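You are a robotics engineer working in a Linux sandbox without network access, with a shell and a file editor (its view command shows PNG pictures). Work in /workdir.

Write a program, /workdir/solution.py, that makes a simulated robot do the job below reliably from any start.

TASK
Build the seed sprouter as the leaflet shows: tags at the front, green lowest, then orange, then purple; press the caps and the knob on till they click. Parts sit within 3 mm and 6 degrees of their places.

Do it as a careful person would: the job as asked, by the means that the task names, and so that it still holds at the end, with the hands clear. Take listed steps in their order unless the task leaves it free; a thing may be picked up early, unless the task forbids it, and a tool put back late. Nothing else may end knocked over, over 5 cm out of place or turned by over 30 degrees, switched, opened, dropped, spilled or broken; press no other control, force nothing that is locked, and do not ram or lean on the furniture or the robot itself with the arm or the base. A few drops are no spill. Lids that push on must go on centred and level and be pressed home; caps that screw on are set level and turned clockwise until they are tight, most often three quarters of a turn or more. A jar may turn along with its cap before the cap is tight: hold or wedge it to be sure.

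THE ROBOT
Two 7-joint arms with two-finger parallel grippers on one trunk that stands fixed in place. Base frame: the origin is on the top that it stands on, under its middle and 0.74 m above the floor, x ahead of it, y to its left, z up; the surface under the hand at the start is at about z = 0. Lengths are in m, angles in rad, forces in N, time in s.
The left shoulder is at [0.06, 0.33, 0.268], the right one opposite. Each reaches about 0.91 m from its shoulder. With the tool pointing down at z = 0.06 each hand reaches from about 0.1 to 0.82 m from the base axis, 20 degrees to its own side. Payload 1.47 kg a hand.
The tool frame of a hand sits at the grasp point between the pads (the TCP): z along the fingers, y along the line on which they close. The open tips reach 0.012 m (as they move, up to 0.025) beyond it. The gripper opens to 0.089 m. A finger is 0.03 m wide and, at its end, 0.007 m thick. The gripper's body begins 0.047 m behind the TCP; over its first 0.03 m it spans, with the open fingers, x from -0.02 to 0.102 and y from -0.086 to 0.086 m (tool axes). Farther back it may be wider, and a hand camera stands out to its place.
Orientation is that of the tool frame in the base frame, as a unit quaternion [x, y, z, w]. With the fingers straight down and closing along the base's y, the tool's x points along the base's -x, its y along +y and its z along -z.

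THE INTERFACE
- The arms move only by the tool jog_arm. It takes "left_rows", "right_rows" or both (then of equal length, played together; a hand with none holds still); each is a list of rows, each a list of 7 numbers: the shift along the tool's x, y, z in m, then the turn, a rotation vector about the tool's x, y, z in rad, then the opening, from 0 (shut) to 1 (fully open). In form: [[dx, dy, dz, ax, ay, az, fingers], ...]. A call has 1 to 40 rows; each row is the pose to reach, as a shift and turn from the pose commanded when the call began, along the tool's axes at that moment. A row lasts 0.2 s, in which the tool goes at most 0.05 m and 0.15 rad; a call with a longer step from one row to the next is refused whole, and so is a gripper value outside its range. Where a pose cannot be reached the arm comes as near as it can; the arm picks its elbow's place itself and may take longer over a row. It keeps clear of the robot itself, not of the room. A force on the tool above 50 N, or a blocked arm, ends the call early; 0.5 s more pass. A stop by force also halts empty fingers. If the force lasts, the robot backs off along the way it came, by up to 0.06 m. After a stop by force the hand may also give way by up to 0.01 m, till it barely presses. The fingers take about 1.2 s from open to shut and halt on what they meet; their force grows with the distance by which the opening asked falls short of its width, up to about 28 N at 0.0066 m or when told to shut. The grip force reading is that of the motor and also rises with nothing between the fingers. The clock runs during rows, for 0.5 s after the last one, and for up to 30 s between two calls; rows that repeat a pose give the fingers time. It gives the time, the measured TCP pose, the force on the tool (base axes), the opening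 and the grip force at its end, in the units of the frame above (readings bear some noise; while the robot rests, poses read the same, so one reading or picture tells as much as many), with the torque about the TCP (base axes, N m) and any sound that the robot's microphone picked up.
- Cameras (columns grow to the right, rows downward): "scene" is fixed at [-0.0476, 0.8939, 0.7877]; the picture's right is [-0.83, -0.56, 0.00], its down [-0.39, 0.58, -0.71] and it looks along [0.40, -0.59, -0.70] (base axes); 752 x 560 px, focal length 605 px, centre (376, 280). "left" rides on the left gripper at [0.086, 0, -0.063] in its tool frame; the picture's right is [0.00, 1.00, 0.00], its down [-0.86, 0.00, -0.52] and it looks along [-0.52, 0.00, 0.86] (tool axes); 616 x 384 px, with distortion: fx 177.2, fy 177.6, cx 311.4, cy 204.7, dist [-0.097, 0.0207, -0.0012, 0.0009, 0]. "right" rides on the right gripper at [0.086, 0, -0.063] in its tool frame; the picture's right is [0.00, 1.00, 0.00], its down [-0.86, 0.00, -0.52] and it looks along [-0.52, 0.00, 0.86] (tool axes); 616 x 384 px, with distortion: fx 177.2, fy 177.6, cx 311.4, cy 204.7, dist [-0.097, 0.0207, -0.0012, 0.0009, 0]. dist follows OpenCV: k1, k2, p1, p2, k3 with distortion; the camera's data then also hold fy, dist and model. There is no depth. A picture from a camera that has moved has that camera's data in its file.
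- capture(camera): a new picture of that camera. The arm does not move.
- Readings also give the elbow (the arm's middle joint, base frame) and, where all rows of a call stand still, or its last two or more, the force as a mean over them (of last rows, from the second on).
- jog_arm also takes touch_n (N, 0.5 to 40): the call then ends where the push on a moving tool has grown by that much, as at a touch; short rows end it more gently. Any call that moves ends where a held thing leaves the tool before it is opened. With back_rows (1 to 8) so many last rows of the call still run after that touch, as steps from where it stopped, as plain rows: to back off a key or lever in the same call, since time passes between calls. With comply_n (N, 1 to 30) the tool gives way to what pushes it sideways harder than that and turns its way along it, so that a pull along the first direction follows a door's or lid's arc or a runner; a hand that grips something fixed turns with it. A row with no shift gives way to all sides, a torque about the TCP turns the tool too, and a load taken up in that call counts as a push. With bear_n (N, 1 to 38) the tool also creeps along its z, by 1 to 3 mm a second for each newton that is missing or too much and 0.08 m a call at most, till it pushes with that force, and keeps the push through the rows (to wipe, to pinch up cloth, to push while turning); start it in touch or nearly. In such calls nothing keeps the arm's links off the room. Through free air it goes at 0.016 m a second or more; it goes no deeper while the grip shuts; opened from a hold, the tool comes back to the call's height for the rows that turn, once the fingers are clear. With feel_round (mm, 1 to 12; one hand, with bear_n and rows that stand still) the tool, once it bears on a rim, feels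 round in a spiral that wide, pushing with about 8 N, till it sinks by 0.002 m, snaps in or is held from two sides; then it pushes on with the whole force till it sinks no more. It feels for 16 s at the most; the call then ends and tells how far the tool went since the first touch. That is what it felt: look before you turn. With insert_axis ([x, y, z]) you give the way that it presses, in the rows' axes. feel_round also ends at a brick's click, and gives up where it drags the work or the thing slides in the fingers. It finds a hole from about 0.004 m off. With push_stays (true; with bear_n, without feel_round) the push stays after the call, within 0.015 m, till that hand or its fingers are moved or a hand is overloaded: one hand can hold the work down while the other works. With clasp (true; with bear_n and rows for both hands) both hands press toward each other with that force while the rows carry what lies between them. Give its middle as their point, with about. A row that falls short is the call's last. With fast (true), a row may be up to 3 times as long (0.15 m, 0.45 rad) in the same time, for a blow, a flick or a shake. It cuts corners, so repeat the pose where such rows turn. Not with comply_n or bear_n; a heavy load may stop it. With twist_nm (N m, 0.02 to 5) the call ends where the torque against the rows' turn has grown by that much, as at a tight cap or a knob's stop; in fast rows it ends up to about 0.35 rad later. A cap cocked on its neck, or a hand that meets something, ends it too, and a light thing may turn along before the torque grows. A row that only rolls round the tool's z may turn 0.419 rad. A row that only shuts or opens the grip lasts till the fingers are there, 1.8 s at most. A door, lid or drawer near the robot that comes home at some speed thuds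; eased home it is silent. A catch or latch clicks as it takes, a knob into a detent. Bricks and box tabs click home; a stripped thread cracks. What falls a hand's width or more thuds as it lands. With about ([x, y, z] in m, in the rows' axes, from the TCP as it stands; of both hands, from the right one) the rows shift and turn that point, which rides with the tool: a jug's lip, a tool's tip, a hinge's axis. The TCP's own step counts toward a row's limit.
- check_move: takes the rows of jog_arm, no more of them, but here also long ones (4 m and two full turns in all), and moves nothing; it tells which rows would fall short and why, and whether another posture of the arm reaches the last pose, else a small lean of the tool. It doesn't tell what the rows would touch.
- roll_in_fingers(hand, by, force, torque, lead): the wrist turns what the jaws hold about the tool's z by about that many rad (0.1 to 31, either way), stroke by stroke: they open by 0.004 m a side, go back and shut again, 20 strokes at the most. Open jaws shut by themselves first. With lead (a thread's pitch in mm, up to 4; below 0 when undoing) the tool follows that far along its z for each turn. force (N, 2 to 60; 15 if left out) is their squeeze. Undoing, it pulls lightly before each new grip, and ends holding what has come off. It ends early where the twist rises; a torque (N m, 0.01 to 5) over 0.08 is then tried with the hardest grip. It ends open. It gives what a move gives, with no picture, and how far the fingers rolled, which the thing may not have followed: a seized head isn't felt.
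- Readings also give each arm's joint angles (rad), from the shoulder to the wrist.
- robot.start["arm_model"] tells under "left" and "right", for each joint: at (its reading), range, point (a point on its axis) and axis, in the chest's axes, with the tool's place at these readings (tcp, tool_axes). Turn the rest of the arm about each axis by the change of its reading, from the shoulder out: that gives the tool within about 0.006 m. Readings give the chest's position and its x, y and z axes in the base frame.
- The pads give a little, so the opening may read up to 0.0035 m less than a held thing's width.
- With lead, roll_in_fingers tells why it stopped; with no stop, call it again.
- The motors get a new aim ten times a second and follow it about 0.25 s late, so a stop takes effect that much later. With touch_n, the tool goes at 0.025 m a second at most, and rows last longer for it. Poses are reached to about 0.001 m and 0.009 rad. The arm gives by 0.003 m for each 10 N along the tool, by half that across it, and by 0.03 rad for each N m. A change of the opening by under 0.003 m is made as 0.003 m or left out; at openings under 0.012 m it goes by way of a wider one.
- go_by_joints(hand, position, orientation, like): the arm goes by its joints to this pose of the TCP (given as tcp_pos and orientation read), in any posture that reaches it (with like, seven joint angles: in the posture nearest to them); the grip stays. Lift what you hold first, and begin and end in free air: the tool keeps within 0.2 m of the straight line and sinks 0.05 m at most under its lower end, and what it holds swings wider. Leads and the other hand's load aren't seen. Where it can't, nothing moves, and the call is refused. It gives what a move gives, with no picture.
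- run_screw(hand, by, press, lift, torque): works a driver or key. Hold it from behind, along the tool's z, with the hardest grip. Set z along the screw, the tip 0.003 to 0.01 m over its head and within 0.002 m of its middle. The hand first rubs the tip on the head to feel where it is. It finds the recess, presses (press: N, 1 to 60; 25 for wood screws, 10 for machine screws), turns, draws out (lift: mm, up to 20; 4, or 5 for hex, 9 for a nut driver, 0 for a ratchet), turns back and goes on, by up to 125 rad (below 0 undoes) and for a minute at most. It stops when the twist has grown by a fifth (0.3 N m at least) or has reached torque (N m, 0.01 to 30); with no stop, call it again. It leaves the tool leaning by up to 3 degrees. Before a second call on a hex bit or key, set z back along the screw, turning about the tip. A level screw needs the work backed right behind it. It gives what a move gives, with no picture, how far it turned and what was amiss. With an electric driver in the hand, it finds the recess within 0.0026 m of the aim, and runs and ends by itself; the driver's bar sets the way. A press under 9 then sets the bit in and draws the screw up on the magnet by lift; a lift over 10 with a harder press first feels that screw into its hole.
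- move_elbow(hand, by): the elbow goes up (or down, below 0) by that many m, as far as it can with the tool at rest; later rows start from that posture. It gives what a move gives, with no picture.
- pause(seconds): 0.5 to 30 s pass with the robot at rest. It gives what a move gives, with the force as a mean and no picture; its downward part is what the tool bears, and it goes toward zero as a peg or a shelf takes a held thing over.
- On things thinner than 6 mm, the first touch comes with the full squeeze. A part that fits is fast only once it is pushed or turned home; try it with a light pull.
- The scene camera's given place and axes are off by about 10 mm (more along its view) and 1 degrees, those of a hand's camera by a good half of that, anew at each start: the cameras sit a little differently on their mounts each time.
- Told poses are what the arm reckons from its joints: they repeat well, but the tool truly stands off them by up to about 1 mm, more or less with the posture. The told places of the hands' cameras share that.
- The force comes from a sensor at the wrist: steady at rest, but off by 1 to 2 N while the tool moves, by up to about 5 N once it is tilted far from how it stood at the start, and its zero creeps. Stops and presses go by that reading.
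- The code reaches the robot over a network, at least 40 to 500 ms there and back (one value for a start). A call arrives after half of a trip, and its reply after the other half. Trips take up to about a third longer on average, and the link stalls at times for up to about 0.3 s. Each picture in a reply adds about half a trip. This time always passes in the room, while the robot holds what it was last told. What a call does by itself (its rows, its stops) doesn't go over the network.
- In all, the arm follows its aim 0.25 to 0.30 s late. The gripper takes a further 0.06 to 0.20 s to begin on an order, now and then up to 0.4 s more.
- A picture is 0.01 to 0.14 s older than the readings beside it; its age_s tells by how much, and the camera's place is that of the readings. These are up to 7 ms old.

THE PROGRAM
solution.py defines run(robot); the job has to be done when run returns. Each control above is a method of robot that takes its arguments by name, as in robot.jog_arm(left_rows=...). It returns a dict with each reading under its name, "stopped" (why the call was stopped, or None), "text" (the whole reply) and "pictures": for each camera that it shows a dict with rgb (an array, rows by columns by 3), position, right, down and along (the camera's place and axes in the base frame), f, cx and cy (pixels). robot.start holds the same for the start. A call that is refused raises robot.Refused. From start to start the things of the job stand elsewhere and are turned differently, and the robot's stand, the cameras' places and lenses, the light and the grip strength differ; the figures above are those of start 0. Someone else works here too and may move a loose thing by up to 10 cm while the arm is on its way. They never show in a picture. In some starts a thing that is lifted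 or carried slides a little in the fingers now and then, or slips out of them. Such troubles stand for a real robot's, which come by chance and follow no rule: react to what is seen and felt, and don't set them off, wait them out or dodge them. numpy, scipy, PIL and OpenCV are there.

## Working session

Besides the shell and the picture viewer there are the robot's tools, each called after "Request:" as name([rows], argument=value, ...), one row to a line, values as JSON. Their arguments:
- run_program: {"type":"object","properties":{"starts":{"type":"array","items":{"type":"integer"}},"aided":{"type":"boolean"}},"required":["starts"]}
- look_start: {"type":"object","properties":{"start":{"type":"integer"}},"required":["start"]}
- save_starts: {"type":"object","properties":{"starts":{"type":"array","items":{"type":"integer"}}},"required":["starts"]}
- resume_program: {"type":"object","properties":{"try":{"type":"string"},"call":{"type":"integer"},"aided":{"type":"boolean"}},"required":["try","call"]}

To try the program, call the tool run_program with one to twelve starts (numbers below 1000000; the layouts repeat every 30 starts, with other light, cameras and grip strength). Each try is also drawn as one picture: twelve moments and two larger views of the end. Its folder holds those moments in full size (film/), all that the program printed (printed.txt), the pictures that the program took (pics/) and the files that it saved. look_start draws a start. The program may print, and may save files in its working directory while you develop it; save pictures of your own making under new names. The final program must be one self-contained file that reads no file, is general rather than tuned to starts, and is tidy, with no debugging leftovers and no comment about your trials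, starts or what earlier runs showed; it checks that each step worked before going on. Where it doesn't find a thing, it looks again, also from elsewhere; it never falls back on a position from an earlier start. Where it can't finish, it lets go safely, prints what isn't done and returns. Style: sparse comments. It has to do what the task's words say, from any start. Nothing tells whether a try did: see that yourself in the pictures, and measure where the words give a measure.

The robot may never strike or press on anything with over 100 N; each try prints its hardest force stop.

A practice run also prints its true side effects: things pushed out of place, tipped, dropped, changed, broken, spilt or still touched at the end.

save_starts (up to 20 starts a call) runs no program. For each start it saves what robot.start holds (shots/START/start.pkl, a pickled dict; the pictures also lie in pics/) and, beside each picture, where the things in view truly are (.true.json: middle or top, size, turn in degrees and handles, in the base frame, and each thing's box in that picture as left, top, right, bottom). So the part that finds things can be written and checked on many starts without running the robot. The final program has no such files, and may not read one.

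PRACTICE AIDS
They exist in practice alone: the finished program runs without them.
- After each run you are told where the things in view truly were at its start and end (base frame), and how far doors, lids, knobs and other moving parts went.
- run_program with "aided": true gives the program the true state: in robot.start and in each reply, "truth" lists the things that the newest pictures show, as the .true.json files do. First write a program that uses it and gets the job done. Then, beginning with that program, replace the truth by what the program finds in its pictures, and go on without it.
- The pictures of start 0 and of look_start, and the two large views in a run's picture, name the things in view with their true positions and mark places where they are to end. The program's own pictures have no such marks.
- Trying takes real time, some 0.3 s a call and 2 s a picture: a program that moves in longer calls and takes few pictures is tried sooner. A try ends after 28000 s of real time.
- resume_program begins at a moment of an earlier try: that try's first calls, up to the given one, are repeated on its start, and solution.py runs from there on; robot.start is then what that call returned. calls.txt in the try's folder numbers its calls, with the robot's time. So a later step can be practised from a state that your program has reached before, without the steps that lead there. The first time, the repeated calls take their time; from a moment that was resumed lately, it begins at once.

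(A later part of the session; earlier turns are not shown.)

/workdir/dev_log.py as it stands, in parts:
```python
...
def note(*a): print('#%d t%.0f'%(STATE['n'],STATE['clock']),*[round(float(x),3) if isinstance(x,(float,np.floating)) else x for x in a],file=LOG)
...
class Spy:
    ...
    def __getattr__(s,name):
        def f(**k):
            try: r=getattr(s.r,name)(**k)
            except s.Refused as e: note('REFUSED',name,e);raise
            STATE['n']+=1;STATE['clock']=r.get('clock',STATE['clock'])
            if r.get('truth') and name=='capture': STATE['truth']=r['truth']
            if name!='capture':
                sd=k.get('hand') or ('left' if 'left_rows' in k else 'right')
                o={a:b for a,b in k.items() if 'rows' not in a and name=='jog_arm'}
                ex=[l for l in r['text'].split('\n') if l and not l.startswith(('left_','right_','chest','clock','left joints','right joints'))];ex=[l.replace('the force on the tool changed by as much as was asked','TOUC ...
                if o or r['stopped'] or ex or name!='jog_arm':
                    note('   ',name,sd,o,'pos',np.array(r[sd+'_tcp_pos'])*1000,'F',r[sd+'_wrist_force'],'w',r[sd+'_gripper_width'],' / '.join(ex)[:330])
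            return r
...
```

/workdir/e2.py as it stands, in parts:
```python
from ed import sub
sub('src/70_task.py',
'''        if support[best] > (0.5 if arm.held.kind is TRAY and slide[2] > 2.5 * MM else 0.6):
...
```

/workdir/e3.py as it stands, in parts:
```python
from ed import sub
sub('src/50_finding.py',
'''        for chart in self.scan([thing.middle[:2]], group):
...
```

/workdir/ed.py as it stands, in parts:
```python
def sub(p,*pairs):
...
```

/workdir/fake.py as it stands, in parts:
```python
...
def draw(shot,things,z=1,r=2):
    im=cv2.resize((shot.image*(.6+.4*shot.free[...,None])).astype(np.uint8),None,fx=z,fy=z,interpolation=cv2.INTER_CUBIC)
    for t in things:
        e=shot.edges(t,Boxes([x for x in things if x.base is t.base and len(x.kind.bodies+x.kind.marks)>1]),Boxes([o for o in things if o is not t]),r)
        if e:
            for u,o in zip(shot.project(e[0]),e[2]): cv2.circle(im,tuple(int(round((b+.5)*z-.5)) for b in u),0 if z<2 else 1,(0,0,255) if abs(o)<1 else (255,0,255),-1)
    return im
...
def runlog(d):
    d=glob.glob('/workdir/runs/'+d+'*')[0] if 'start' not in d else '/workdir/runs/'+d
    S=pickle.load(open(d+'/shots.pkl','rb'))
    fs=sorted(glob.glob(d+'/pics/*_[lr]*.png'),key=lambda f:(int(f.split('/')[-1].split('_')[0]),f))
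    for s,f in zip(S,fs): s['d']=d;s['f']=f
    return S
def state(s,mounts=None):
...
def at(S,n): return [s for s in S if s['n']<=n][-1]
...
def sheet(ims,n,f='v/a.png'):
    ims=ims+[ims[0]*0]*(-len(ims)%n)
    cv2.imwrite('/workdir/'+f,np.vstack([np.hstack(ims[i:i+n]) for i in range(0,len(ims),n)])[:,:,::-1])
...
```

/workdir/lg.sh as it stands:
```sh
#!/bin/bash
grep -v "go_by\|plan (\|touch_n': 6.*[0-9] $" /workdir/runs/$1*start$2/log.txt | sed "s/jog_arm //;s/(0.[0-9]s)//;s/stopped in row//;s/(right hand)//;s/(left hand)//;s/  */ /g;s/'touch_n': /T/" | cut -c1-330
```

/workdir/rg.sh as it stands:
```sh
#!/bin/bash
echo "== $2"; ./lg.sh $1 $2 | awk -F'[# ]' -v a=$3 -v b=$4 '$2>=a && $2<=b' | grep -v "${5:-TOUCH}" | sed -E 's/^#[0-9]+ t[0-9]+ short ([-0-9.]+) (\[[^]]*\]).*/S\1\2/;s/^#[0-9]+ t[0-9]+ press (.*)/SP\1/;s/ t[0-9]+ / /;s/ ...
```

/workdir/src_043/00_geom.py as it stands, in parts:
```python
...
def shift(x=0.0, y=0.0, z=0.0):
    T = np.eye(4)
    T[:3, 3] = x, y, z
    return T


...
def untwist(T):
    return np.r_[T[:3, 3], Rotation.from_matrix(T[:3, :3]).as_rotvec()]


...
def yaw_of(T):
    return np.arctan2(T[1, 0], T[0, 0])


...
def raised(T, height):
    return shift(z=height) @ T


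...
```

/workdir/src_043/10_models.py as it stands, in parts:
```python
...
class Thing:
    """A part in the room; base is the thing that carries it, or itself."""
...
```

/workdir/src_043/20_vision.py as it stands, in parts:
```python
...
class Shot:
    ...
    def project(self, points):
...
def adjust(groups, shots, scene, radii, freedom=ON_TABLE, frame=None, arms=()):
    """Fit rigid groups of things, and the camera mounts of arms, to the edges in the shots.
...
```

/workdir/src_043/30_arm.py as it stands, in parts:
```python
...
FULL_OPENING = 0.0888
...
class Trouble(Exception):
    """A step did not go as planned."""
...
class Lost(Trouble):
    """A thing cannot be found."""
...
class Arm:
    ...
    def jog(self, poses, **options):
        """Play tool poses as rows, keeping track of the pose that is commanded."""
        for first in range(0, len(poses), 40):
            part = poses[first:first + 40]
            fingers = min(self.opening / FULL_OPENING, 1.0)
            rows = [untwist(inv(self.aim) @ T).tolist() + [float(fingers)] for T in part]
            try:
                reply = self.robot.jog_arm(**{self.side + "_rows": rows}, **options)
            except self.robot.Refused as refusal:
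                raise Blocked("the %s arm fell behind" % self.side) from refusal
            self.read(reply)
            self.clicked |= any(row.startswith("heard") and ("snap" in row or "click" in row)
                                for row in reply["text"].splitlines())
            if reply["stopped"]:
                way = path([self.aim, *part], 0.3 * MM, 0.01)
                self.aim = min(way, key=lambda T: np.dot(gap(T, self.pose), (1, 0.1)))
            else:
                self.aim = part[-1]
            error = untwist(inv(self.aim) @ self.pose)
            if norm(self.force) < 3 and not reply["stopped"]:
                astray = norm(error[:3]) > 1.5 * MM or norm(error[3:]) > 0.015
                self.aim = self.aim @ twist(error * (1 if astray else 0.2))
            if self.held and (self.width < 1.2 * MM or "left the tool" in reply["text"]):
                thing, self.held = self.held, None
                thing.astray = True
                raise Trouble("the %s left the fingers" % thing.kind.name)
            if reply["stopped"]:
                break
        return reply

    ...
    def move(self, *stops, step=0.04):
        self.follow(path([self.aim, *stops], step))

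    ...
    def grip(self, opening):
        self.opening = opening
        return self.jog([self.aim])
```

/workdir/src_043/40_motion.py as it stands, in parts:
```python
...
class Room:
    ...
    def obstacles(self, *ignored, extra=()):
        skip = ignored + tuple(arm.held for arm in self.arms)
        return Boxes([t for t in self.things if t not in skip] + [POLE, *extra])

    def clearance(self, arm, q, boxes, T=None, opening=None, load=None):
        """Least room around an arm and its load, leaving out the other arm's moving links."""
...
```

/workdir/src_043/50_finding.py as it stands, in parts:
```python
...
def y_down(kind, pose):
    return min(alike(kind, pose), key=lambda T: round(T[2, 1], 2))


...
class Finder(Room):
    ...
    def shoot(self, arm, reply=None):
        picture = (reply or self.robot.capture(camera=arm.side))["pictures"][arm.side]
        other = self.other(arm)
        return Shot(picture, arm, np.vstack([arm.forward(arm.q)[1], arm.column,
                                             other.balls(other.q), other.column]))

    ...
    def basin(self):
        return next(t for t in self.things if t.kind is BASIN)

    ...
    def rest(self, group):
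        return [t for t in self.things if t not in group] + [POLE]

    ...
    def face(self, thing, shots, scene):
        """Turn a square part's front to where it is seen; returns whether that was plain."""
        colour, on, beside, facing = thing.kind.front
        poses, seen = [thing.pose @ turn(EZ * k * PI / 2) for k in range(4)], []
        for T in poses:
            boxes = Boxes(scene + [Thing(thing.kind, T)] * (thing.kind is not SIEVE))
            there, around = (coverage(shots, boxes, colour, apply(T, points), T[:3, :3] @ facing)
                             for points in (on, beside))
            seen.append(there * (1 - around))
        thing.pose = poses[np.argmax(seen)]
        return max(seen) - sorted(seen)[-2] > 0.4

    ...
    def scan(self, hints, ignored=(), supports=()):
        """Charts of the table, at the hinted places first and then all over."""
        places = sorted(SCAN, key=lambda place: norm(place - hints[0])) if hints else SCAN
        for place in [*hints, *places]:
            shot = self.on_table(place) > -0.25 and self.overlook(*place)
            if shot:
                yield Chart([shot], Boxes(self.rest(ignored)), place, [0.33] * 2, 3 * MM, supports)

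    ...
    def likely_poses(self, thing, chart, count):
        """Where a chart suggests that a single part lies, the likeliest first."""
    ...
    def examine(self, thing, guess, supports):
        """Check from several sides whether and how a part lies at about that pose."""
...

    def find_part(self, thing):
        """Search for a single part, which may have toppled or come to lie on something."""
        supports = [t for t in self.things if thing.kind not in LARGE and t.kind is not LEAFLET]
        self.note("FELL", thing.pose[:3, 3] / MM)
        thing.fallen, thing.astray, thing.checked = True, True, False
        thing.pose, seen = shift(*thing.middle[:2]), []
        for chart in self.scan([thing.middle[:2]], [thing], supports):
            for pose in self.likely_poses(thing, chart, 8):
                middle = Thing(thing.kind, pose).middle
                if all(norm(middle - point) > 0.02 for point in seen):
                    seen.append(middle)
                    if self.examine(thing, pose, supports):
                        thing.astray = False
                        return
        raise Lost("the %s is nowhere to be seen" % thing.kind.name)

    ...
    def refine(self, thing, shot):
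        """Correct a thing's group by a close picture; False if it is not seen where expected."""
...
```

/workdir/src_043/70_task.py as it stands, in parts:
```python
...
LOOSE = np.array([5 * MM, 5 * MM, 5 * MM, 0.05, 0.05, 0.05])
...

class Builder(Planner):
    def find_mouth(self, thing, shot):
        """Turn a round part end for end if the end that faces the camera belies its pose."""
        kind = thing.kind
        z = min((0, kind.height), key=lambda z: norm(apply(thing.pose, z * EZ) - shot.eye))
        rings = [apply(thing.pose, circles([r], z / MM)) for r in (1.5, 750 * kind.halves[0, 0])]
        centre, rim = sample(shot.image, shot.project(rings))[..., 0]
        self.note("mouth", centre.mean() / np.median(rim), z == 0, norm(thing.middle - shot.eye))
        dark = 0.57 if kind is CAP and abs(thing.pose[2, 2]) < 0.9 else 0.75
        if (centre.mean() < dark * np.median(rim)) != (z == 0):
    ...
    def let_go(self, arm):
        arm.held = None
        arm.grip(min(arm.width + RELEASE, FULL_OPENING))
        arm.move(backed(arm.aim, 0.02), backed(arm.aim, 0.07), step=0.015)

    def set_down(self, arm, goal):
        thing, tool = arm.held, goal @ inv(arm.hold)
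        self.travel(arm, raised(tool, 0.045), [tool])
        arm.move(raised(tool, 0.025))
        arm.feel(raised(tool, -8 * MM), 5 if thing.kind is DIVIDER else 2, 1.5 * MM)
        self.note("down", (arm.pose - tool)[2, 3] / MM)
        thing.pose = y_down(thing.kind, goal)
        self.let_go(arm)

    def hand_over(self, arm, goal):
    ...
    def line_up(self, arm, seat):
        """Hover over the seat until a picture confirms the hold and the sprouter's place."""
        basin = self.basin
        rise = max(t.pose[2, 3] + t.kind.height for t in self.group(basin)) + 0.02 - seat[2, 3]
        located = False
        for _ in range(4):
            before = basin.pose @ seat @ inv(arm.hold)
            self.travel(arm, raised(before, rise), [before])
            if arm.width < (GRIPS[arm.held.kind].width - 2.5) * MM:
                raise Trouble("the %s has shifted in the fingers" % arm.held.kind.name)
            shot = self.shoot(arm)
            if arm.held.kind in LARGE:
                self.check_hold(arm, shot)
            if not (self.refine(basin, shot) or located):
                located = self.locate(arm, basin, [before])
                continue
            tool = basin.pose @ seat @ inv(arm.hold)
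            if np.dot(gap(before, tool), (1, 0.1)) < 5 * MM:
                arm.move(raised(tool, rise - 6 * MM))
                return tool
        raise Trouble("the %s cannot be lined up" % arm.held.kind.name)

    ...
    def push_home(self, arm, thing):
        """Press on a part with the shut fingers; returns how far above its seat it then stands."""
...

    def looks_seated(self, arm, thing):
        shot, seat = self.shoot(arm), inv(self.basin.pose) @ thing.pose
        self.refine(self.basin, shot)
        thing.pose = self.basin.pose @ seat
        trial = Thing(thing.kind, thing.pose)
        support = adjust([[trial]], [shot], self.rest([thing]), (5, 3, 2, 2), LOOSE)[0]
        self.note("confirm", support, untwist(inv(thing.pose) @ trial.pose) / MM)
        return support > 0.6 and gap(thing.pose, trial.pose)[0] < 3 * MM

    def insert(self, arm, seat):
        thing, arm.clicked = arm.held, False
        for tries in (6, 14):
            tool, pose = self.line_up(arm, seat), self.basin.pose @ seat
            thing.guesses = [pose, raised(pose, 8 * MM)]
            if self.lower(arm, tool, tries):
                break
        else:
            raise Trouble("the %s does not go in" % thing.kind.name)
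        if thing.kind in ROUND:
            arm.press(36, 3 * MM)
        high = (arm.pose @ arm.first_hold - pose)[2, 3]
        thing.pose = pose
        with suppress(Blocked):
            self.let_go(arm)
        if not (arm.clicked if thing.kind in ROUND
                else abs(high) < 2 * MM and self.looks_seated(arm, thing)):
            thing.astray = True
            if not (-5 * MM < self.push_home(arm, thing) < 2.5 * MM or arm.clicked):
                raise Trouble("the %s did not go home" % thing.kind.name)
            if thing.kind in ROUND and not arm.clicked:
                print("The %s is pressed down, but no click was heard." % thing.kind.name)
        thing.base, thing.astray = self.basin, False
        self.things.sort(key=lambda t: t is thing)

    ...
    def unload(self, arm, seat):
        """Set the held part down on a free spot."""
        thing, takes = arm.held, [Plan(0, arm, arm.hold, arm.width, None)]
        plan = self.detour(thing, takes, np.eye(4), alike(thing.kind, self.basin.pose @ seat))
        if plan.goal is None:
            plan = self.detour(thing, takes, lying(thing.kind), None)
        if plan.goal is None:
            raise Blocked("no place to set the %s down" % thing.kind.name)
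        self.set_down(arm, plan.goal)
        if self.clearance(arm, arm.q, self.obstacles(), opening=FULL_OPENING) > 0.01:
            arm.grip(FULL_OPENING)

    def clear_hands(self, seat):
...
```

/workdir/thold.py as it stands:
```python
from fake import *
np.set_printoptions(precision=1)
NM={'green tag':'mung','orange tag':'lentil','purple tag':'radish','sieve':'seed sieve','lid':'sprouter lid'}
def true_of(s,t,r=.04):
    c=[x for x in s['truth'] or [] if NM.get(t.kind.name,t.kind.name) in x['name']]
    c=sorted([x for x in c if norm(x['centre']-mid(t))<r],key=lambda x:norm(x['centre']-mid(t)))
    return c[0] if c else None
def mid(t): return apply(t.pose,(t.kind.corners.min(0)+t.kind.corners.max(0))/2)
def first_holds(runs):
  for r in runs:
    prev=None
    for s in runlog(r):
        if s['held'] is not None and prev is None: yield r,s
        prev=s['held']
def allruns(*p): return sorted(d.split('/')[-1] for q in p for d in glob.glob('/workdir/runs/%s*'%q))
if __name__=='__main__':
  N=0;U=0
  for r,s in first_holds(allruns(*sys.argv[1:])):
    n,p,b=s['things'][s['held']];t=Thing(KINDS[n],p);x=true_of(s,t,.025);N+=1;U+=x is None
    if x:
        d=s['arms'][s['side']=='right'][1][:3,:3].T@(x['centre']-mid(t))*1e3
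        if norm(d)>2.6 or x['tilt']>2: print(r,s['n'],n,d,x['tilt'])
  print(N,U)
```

```bash
cd /workdir && cat > e4.py <<'EOF'
from ed import sub
sub('src/30_arm.py',
'''            if self.held and (self.width < 1.2 * MM or "left the tool" in reply["text"]):
''','''            if self.held and self.width < 1.2 * MM:
''')
sub('src/70_task.py',
'''        if self.clearance(arm, arm.q, self.obstacles(), opening=FULL_OPENING) > 0.01:
            arm.grip(FULL_OPENING)
''','',
'''class Builder(Planner):
''','''def off_the_pads(arm):
    return arm.width < (GRIPS[arm.held.kind].width - 2) * MM


class Builder(Planner):
''',
'''    def set_down(self, arm, goal):
''','''    def shake_out(self, arm):
        """Free a part that has slid up between the fingers, where it may catch on a pad."""
        for _ in range(3):
            arm.move(raised(arm.aim, 0.03), step=0.015)
            room = self.clearance(arm, arm.q, self.obstacles(), opening=FULL_OPENING)
            if room > 0.022:
                break
        arm.held.astray, arm.held = True, None
        arm.grip(FULL_OPENING)
        swing = np.clip(room - 4 * MM, 0, 0.018)
        arm.jog([arm.aim @ shift(way * swing) for way in (1, -1) * 4 + (0,)], fast=True)

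    def set_down(self, arm, goal):
''',
'''        thing.pose = y_down(thing.kind, goal)
        self.let_go(arm)
''','''        if off_the_pads(arm):
            self.shake_out(arm)
            raise Trouble("the %s had slid off the pads" % thing.kind.name)
        thing.pose = y_down(thing.kind, goal)
        self.let_go(arm)
''',
'''            if arm.width < (GRIPS[arm.held.kind].width - 2.5) * MM:
''','''            if off_the_pads(arm):
''',
('    def looks_seated','    def insert'),
'''    def looks_seated(self, arm, thing):
        """Whether a picture shows a part in its seat; a clear tray only must not show off it."""
        shot, seat = self.shoot(arm), inv(self.basin.pose) @ thing.pose
        self.refine(self.basin, shot)
        thing.pose = self.basin.pose @ seat
        trial = Thing(thing.kind, thing.pose)
        support = adjust([[trial]], [shot], self.rest([thing]), (5, 3, 2, 2), LOOSE)[0]
        self.note("confirm", support, untwist(inv(thing.pose) @ trial.pose) / MM)
        return gap(thing.pose, trial.pose)[0] if support > 0.6 else None

''')
sub('src/70_task.py',
'''    def looks_seated(self, arm, thing):
        """Whether a picture shows a part in its seat; a clear tray only must not show off it."""
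''','''    def seen_offset(self, arm, thing):
        """How far from its seat a picture shows a part, or None if it is not made out."""
''',
'''    def insert(self, arm, seat):
''','''    def is_home(self, arm, thing, high):
        """Check a part that was let go that high over its seat: by ear, by eye, then by touch."""
        if thing.kind in ROUND and arm.clicked:
            return True
        offset = None if thing.kind in ROUND else self.seen_offset(arm, thing)
        if thing.kind is TRAY:
            # A push on its rim could upset the stack.
            return offset is None or offset < 6.5 * MM
        if offset is not None and offset < 3 * MM and abs(high) < 2 * MM:
            return True
        return -5 * MM < self.push_home(arm, thing) < 2.5 * MM or arm.clicked

    def insert(self, arm, seat):
''',
('''        thing.pose = pose
        with suppress(Blocked):''','        thing.base, thing.astray = self.basin, False'),
'''        thing.pose, thing.astray = pose, True
        with suppress(Blocked):
            self.let_go(arm)
        if not self.is_home(arm, thing, high):
            raise Trouble("the %s did not go home" % thing.kind.name)
        if thing.kind in ROUND and not arm.clicked:
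            print("The %s is pressed down, but no click was heard." % thing.kind.name)
''')
sub('src/50_finding.py',
('        thing.pose, seen = shift(*thing.middle[:2]), []','        raise Lost("the %s is nowhere to be seen" % thing.kind.name)'),
'''        thing.pose = shift(*thing.middle[:2])
        for _ in range(2):
            for pose in self.sightings(thing, supports):
                if self.examine(thing, pose, supports):
                    thing.astray = False
                    return
            thing.setbacks += 3
''',
'''    def find_part(self, thing):
''','''    def sightings(self, thing, supports):
        """Poses at which a single part seems to lie, from one pass over the table."""
        seen = []
        for chart in self.scan([thing.middle[:2]], [thing], supports):
            for pose in self.likely_poses(thing, chart, 8):
                middle = Thing(thing.kind, pose).middle
                if all(norm(middle - point) > 0.02 for point in seen):
                    seen.append(middle)
                    yield pose

    def find_part(self, thing):
''')
EOF
python3 e4.py; sed -i "s/l.startswith(('left_','right_',/l.startswith(('stops so far','left_','right_',/" dev_log.py; ./build.sh dev_log.py; grep -v "{} pos" runs/043_start170/log.txt | awk -F'[# ]' '$2>=80 && $2<=150' | cut -c1-200 | grep -v " rate \|plan (";  grep -n -B6 -A3 "passed its limit" runs/043_start170/log.txt | cut -c1-200
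```

```text
#80 t225 refine cap 0.931 [-0.13  0.   -0.  ]
#82 t229     jog_arm right {'touch_n': 6} pos [ 352.9 -471.5   26.1] F [0.1, 0.1, 0.0] w 0.025 
#88 t246     jog_arm right {'touch_n': 2} pos [ 266.5 -109.7   31.4] F [-0.3, -0.6, 0.3] w 0.015 stopped in row 20 (right hand): TOUCH
#88 t246 down -1.572
#92 t253 mouth 0.81 False 0.146
#92 t253 plan cap right 1.422 False [ 0.35 -0.44  0.01]
#94 t267 seen 0.733 0.028
#96 t270 refine cap 0.333 [1.12 0.   0.  ]
#98 t274     jog_arm right {'touch_n': 6} pos [ 331.4 -153.5   37.1] F [-0.6, -0.5, -0.4] w 0.026 stopped in row 10 (right hand): TOUCH
#98 t274 TROUBLE the fingers met something above the cap
#100 t278 plan cap left 2.188 False [ 0.29 -0.17  0.01]
#103 t299 seen 0.72 0.095
#105 t301 refine cap 0.393 [-0.78  0.   -0.  ]
#107 t306     jog_arm left {'touch_n': 6} pos [ 331.  -154.1   36.9] F [-0.3, -0.7, 1.3] w 0.026 stopped in row 11 (left hand): TOUCH
#107 t306 TROUBLE the fingers met something above the cap
#109 t309 FELL [ 321.67 -161.01    7.3 ]
#113 t320 overlook 0.331 -0.154 (0.4s)
#113 t320 looks (0.84, [331.0, -154.0, 7.0]) (0.56, [331.0, -154.0, 12.0]) (0.11, [313.0, -157.0, 7.0])
#121 t338 looks (0.56, [332.0, -154.0, 7.0]) (0.19, [332.0, -154.0, 12.0])
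#121 t338 EXAMINE 4 0.659
#121 t338 find_part [ 331. -155.    7.] tilt 90 err [-0.  0. -1.] true tilt 90 (5.0s)
#121 t338 plan cap left 2.687 False [ 0.29 -0.17  0.01]
#126 t383 seen 0.83 0.001
#128 t386 refine cap 0.727 [ 0.39 -0.    0.  ]
#130 t391     jog_arm left {'touch_n': 6} pos [ 330.3 -155.    35.2] F [0.2, -1.7, 0.7] w 0.026 stopped in row 11 (left hand): TOUCH
#130 t391 TROUBLE the fingers met something above the cap
#134 t401 mouth 0.137 False 0.145
#134 t401 plan cap right 0.94 False [ 0.35 -0.44  0.01]
#138 t423 seen 0.824 0.057
#140 t425 refine cap 0.433 [ 0.34  0.   -0.  ]
#142 t430     jog_arm right {'touch_n': 6} pos [151.3 -21.1  26.9] F [-0.5, -0.2, -0.5] w 0.026 
#149 t449     jog_arm right {'touch_n': 2} pos [ 350.3 -450.7   27.1] F [-0.7, -0.5, -0.3] w 0.015 stopped in row 20 (right hand): TOUCH
#149 t449 down 0.101
178-#260 t681 press [-2.4 -2.6 12.8] 3.359
179-#261 t682 press [-3.4 -3.3 15.3] 3.359
180-#262 t684 press [-4.9 -4.3 19.6] 3.159
181-#263 t685 press [-6.4 -5.4 22.4] 3.159
182-#264 t686 press [-7.3 -6.  24.7] 3.059
183-#265 t687 press [-9.  -7.4 29.1] 2.959
184:#266 t688     jog_arm right {} pos [384.5 -81.9  91.7] F [-1.7, -1.5, 3.5] w 0.0 heard: snap / stops so far: 1, the hardest at 50 N / stopped in row 2 (right hand): the force on the tool passed it
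185-#267 t689     jog_arm right {} pos [384.6 -82.  104.1] F [-0.1, -0.7, 0.2] w 0.0 stops so far: 1, the hardest at 50 N
186-#268 t691     jog_arm right {} pos [384.3 -82.1 164.3] F [-0.6, -0.6, 0.2] w 0.0 stops so far: 1, the hardest at 50 N
187-#268 t691 plan (0.1s)
```

```bash
cd /workdir && cat > t170.py <<'EOF'
from thold import *
ims=[]
S=runlog('043_start170')
for n in (92,94,96,103,105,126,128,448):
    s=at(S,n);W,sh=state(s);t=min([t for t in W.things if t.kind is CAP],key=lambda t:norm(t.middle-[.331,-.155,0]))
    print(s['n'],true_of(s,t)['yaw'],true_of(s,t)['centre'],t.middle*1e3,np.degrees(np.arctan2(t.pose[1,2],t.pose[0,2])).round())
    u=sh.project(t.middle)*3+1
    im=draw(sh,[t],3);c=cv2.getRectSubPix(im,(420,420),(float(u[0]),float(u[1])));cv2.putText(c,str(n),(2,14),0,.5,(0,0,255),1);ims.append(c)
sheet(ims,4)
EOF
python3 t170.py
```

```text
92 -142.0 [0.331, -0.155, 0.008] [ 331.3 -154.2    7.3] 35.0
94 -142.0 [0.331, -0.155, 0.008] [ 331.4 -153.9    7.3] 36.0
96 -142.0 [0.331, -0.155, 0.008] [ 330.8 -154.2    7.3] 38.0
103 -142.0 [0.331, -0.155, 0.008] [ 331.3 -153.5    7.3] 44.0
105 -142.0 [0.331, -0.155, 0.008] [ 331.4 -154.2    7.3] 39.0
126 -142.0 [0.331, -0.155, 0.008] [ 330.6 -154.7    7.3] 39.0
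128 -142.0 [0.331, -0.155, 0.008] [ 331.2 -154.1    7.3] 39.0
448 -142.0 [0.331, -0.155, 0.008] [ 330.8 -153.9    7.3] 39.0
```

View /workdir/v/a.png

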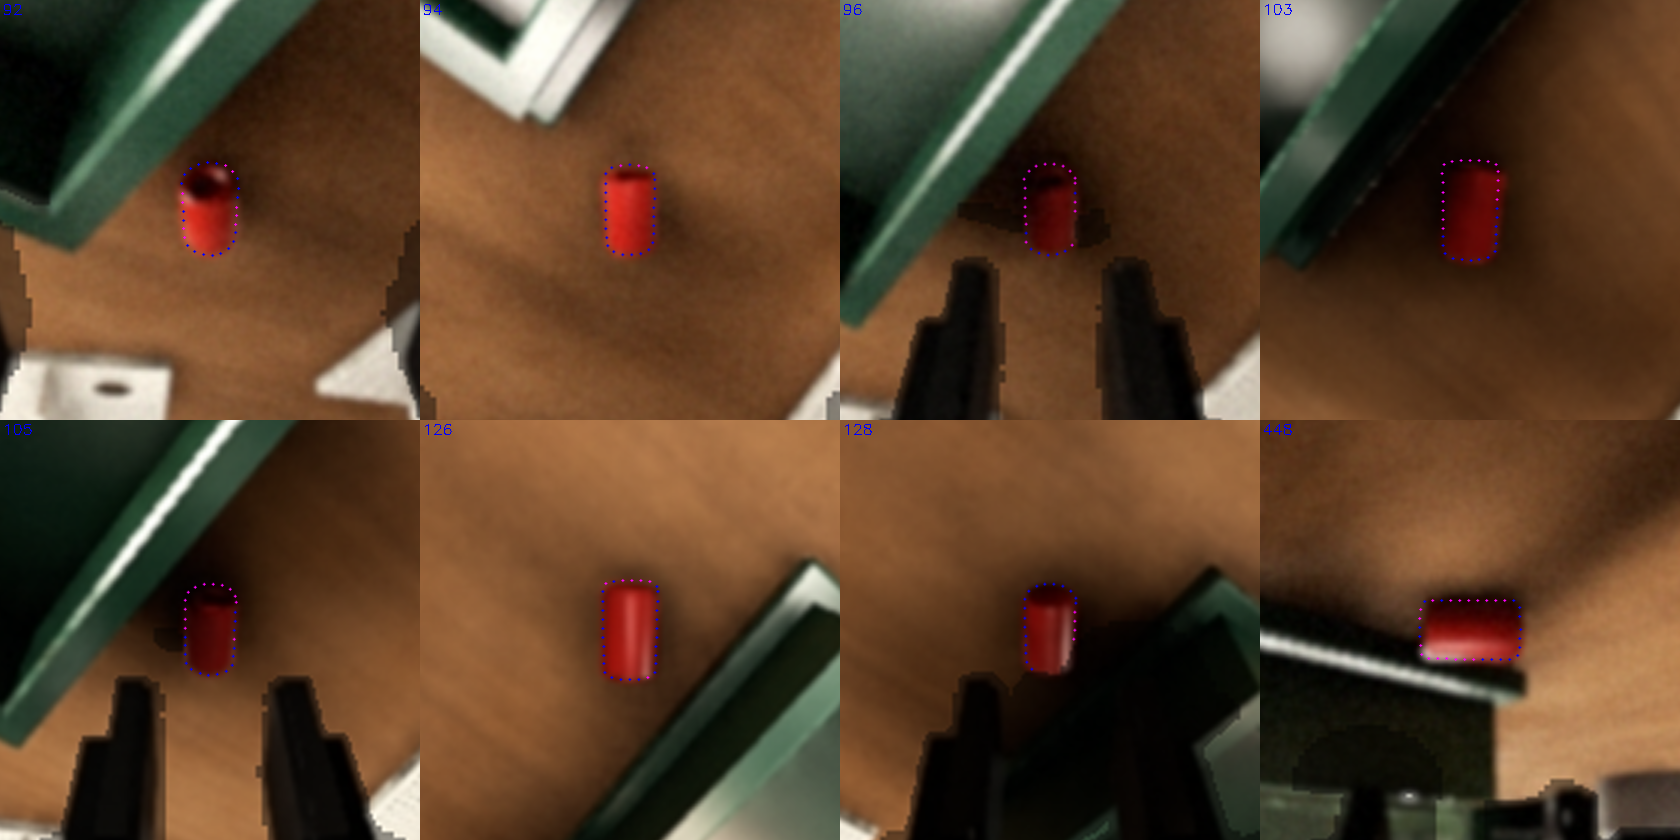

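```bash
cd /workdir && ./rg.sh 043 171 76 104 " rate " | head -40; grep -h "did not arrive\|fell behind\|no clear way\|cannot reach\|no view" runs/0[34]*/printed.txt | cut -c1-90 | sort | uniq -c; ./rg.sh 043 172 150 215 "TOUCH"
```

```text
== 171
#80 mouth 1.339 True 0.241
#80 TROUBLE no way to take the cap
#84 FELL [149.19 320.82 7.3 ]
#86 overlook 0.149 0.309 
#86 looks (0.71, [149, 303, 12]) (0.69, [149, 306, 7]) (0.22, [152, 321, 12])
#88 looks (0.85, [147, 309, 7]) (0.26, [150, 308, 12])
#88 EXAMINE 1 0.95
#88 find_part [147. 308. 7.] tilt 90 err [-2. 0. -1.] true tilt 90 (2.5s)
#90 mouth 1.407 True 0.241
#90 plan cap left 11.537 False [0.17 0.32 0.01]
#92 seen 2.404 0.036
#94 left {} pos [169.2 303.5 92. ] F [0.3, 0, 0] w 0.0 left hand out of reach, approached as far as the arm can: row 38 (row 38: the arm would meet the robot's body; short by 0.024 m and 0.0
#94 TROUBLE the left arm did not arrive (None)
#96 FELL [147.33 320.6 7.3 ]
#98 overlook 0.147 0.309 
#98 looks (0.78, [150, 309, 7]) (0.72, [147, 306, 12]) (0.21, [147, 291, 7])
#102 looks (0.81, [148, 308, 7]) (0.39, [149, 306, 12])
#102 EXAMINE 2 0.955
#102 find_part [148. 308. 7.] tilt 90 err [-1. -0. -1.] true tilt 90 (3.2s)
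#102 TROUBLE no way to take the cap
#104 mouth 0.274 False 0.14
#104 plan cap right 1.042 False [0.21 0. 0.01]
      1 Setback: the left arm did not arrive (None).
      1 Setback: the left arm did not arrive (stopped in row 4 (left hand): the held thing left th
== 172
#151 refine tray 0.982 [-0.08 0.07 -0.13]
#158 hold 0.737 [ 0.74 -0.51 5.06]
#158 refine basin 0.791 [-0.58 -1.11 -1.63]
S4.761[ 1.4 -0.06] S5.861[ 0.3 -0.46] S4.561[1.3 0.44] S6.161[-0.4 0.84] S5.961[ 0.2 -0.96] S6.561[-1.7 -0.16] #173 hold 0.656 [ 0.62 -0.86 -0.95]
#173 refine basin 0.861 [ 0.3 0.16 -0.4 ]
S4.199[ 1.52 -0.16] S5.699[ 0.52 -0.36] S3.599[1.82 0.54] S5.099[ 0.82 -0.86] S5.699[0.42 0.84] S7.399[-1.78 -0.26] S6.099[-0.18 1.14] S7.099[-1.08 -0.86] S4.399[ 2.52 -0.46] S4.799[ 1.02 -1.06] S5.199[1.62 1.34] S7.299[-2.28 0.54] S7.299[-2.48 -0.96] S5.199[0.62 1.54] #202 TROUBLE the tray does not go in
#206 down 0.499
#209 plan tray right 0.253 True [0.39 0.22 0.04]
#212 rate tray 0.833 [ 624.87 -201.15 21. ] 
#212 seen 1.153 0.003
#214 refine tray 0.956 [-0.03 0.48 -0.83]
```

```bash
cd /workdir && cat > t172.py <<'EOF'
from thold import *
S=runlog('043_start172')
for n in (151,158,173):
    s=at(S,n);W,sh=state(s)
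    for t in (W.basin,sh.arm.held or min([t for t in W.things if t.kind is TRAY],key=lambda t:norm(t.middle-sh.eye))):
        x=true_of(s,t);print(n,s['side'],t.kind.name,(x['centre']-mid(t))*1e3,x['yaw'],round(yaw_of(t.pose)/DEG,1),x['tilt'])
    print(sh.arm.pose[:3].round(2).tolist())
EOF
python3 t172.py; awk -F'[# ]' '$2>=152 && $2<=166' runs/043_start172/log.txt | cut -c1-150 | grep jog; grep -n "plan cap" runs/043_start171/log.txt | cut -c1-100
```

```text
#153 t441     jog_arm left {'touch_n': 6} pos [243.5 391.9  47.9] F [0.1, 0.1, 0.5] w 0.022 
#160 t453     jog_arm left {'touch_n': 3.5} pos [391.4 281.2  91.4] F [1.0, 0.0, 0.4] w 0.003 stopped in row 14 (left hand): TOUCH
#162 t456     jog_arm left {'touch_n': 3.5} pos [390.3 280.8  92.5] F [1.0, 0.6, 0.8] w 0.003 stopped in row 7 (left hand): TOUCH
#164 t460     jog_arm left {'touch_n': 3.5} pos [391.3 281.7  91.2] F [0.5, -0.3, 0.4] w 0.003 stopped in row 9 (left hand): TOUCH
#166 t464     jog_arm left {'touch_n': 3.5} pos [389.6 282.1  92.8] F [0.8, 0.4, 1.1] w 0.003 stopped in row 7 (left hand): TOUCH
13:#47 t131 plan cap left 0.607 False [0.31 0.03 0.01]
21:#61 t183 plan cap right 0.877 False [ 0.33 -0.23  0.  ]
141:#90 t256 plan cap left 11.537 False [0.17 0.32 0.01]
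156:#104 t302 plan cap right 1.042 False [0.21 0.   0.01]
164:#119 t350 plan cap right 1.213 False [ 0.35 -0.33  0.  ]
200:#174 t480 plan cap right 0.298 True [0.39 0.12 0.04]
291:#294 t783 plan cap right 0.266 True [0.39 0.12 0.08]
369:#401 t1050 plan cap left 6.404 False [ 0.26 -0.02  0.01]
384:#419 t1107 plan cap right 0.81 False [ 0.28 -0.03  0.  ]
392:#435 t1160 plan cap left 0.039 True [0.39 0.12 0.11]Traceback (most recent call last):
  File "/workdir/t172.py", line 6, in <module>
    x=true_of(s,t);print(n,s['side'],t.kind.name,(x['centre']-mid(t))*1e3,x['yaw'],round(yaw_of(t.pose)/DEG,1),x['tilt'])
                                                  ~^^^^^^^^^^
TypeError: 'NoneType' object is not subscriptable
```

```bash
cd /workdir && sed -i 's/(151,158,173)/(158,173)/' t172.py; python3 t172.py
```

```text
Traceback (most recent call last):
  File "/workdir/t172.py", line 6, in <module>
    x=true_of(s,t);print(n,s['side'],t.kind.name,(x['centre']-mid(t))*1e3,x['yaw'],round(yaw_of(t.pose)/DEG,1),x['tilt'])
                                                  ~^^^^^^^^^^
TypeError: 'NoneType' object is not subscriptable
```

```bash
cd /workdir && cat > t172.py <<'EOF'
from thold import *
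S=runlog('043_start172');ims=[]
for n in (151,158,173):
    s=at(S,n);W,sh=state(s)
    print(n,[(x['name'],x['centre'],x['yaw'],x['tilt']) for x in s['truth'] if 'tray' in x['name'] or 'basin' in x['name']])
    for t in [t for t in W.things if t.kind in (BASIN,TRAY) and norm(t.middle-sh.eye)<.2]: print('  ',t.kind.name,mid(t)*1e3,round(yaw_of(t.pose)/DEG,1))
    print(sh.arm.pose[:3].round(2).tolist())
    ims.append(draw(sh,W.things,1))
sheet(ims,3)
EOF
python3 t172.py
```

```text
151 []
   basin [387.9 224.2  23. ] -91.0
   tray [458.4 473.2  21. ] -91.3
   tray [215.  340.1  21. ] -103.5
[[0.92, -0.23, -0.33, 0.24], [-0.22, -0.97, 0.08, 0.39], [-0.34, 0.0, -0.94, 0.09]]
158 []
   basin [387.9 224.2  23. ] -91.0
   tray [375.2 223.7  87. ] -91.3
[[0.94, -0.02, -0.34, 0.39], [-0.02, -1.0, 0.01, 0.28], [-0.34, 0.0, -0.94, 0.11]]
173 []
   basin [386.8 224.8  23. ] -91.1
   tray [374.2 225.   86.5] -91.0
[[0.94, -0.02, -0.34, 0.39], [-0.02, -1.0, 0.01, 0.28], [-0.34, 0.0, -0.94, 0.11]]
```

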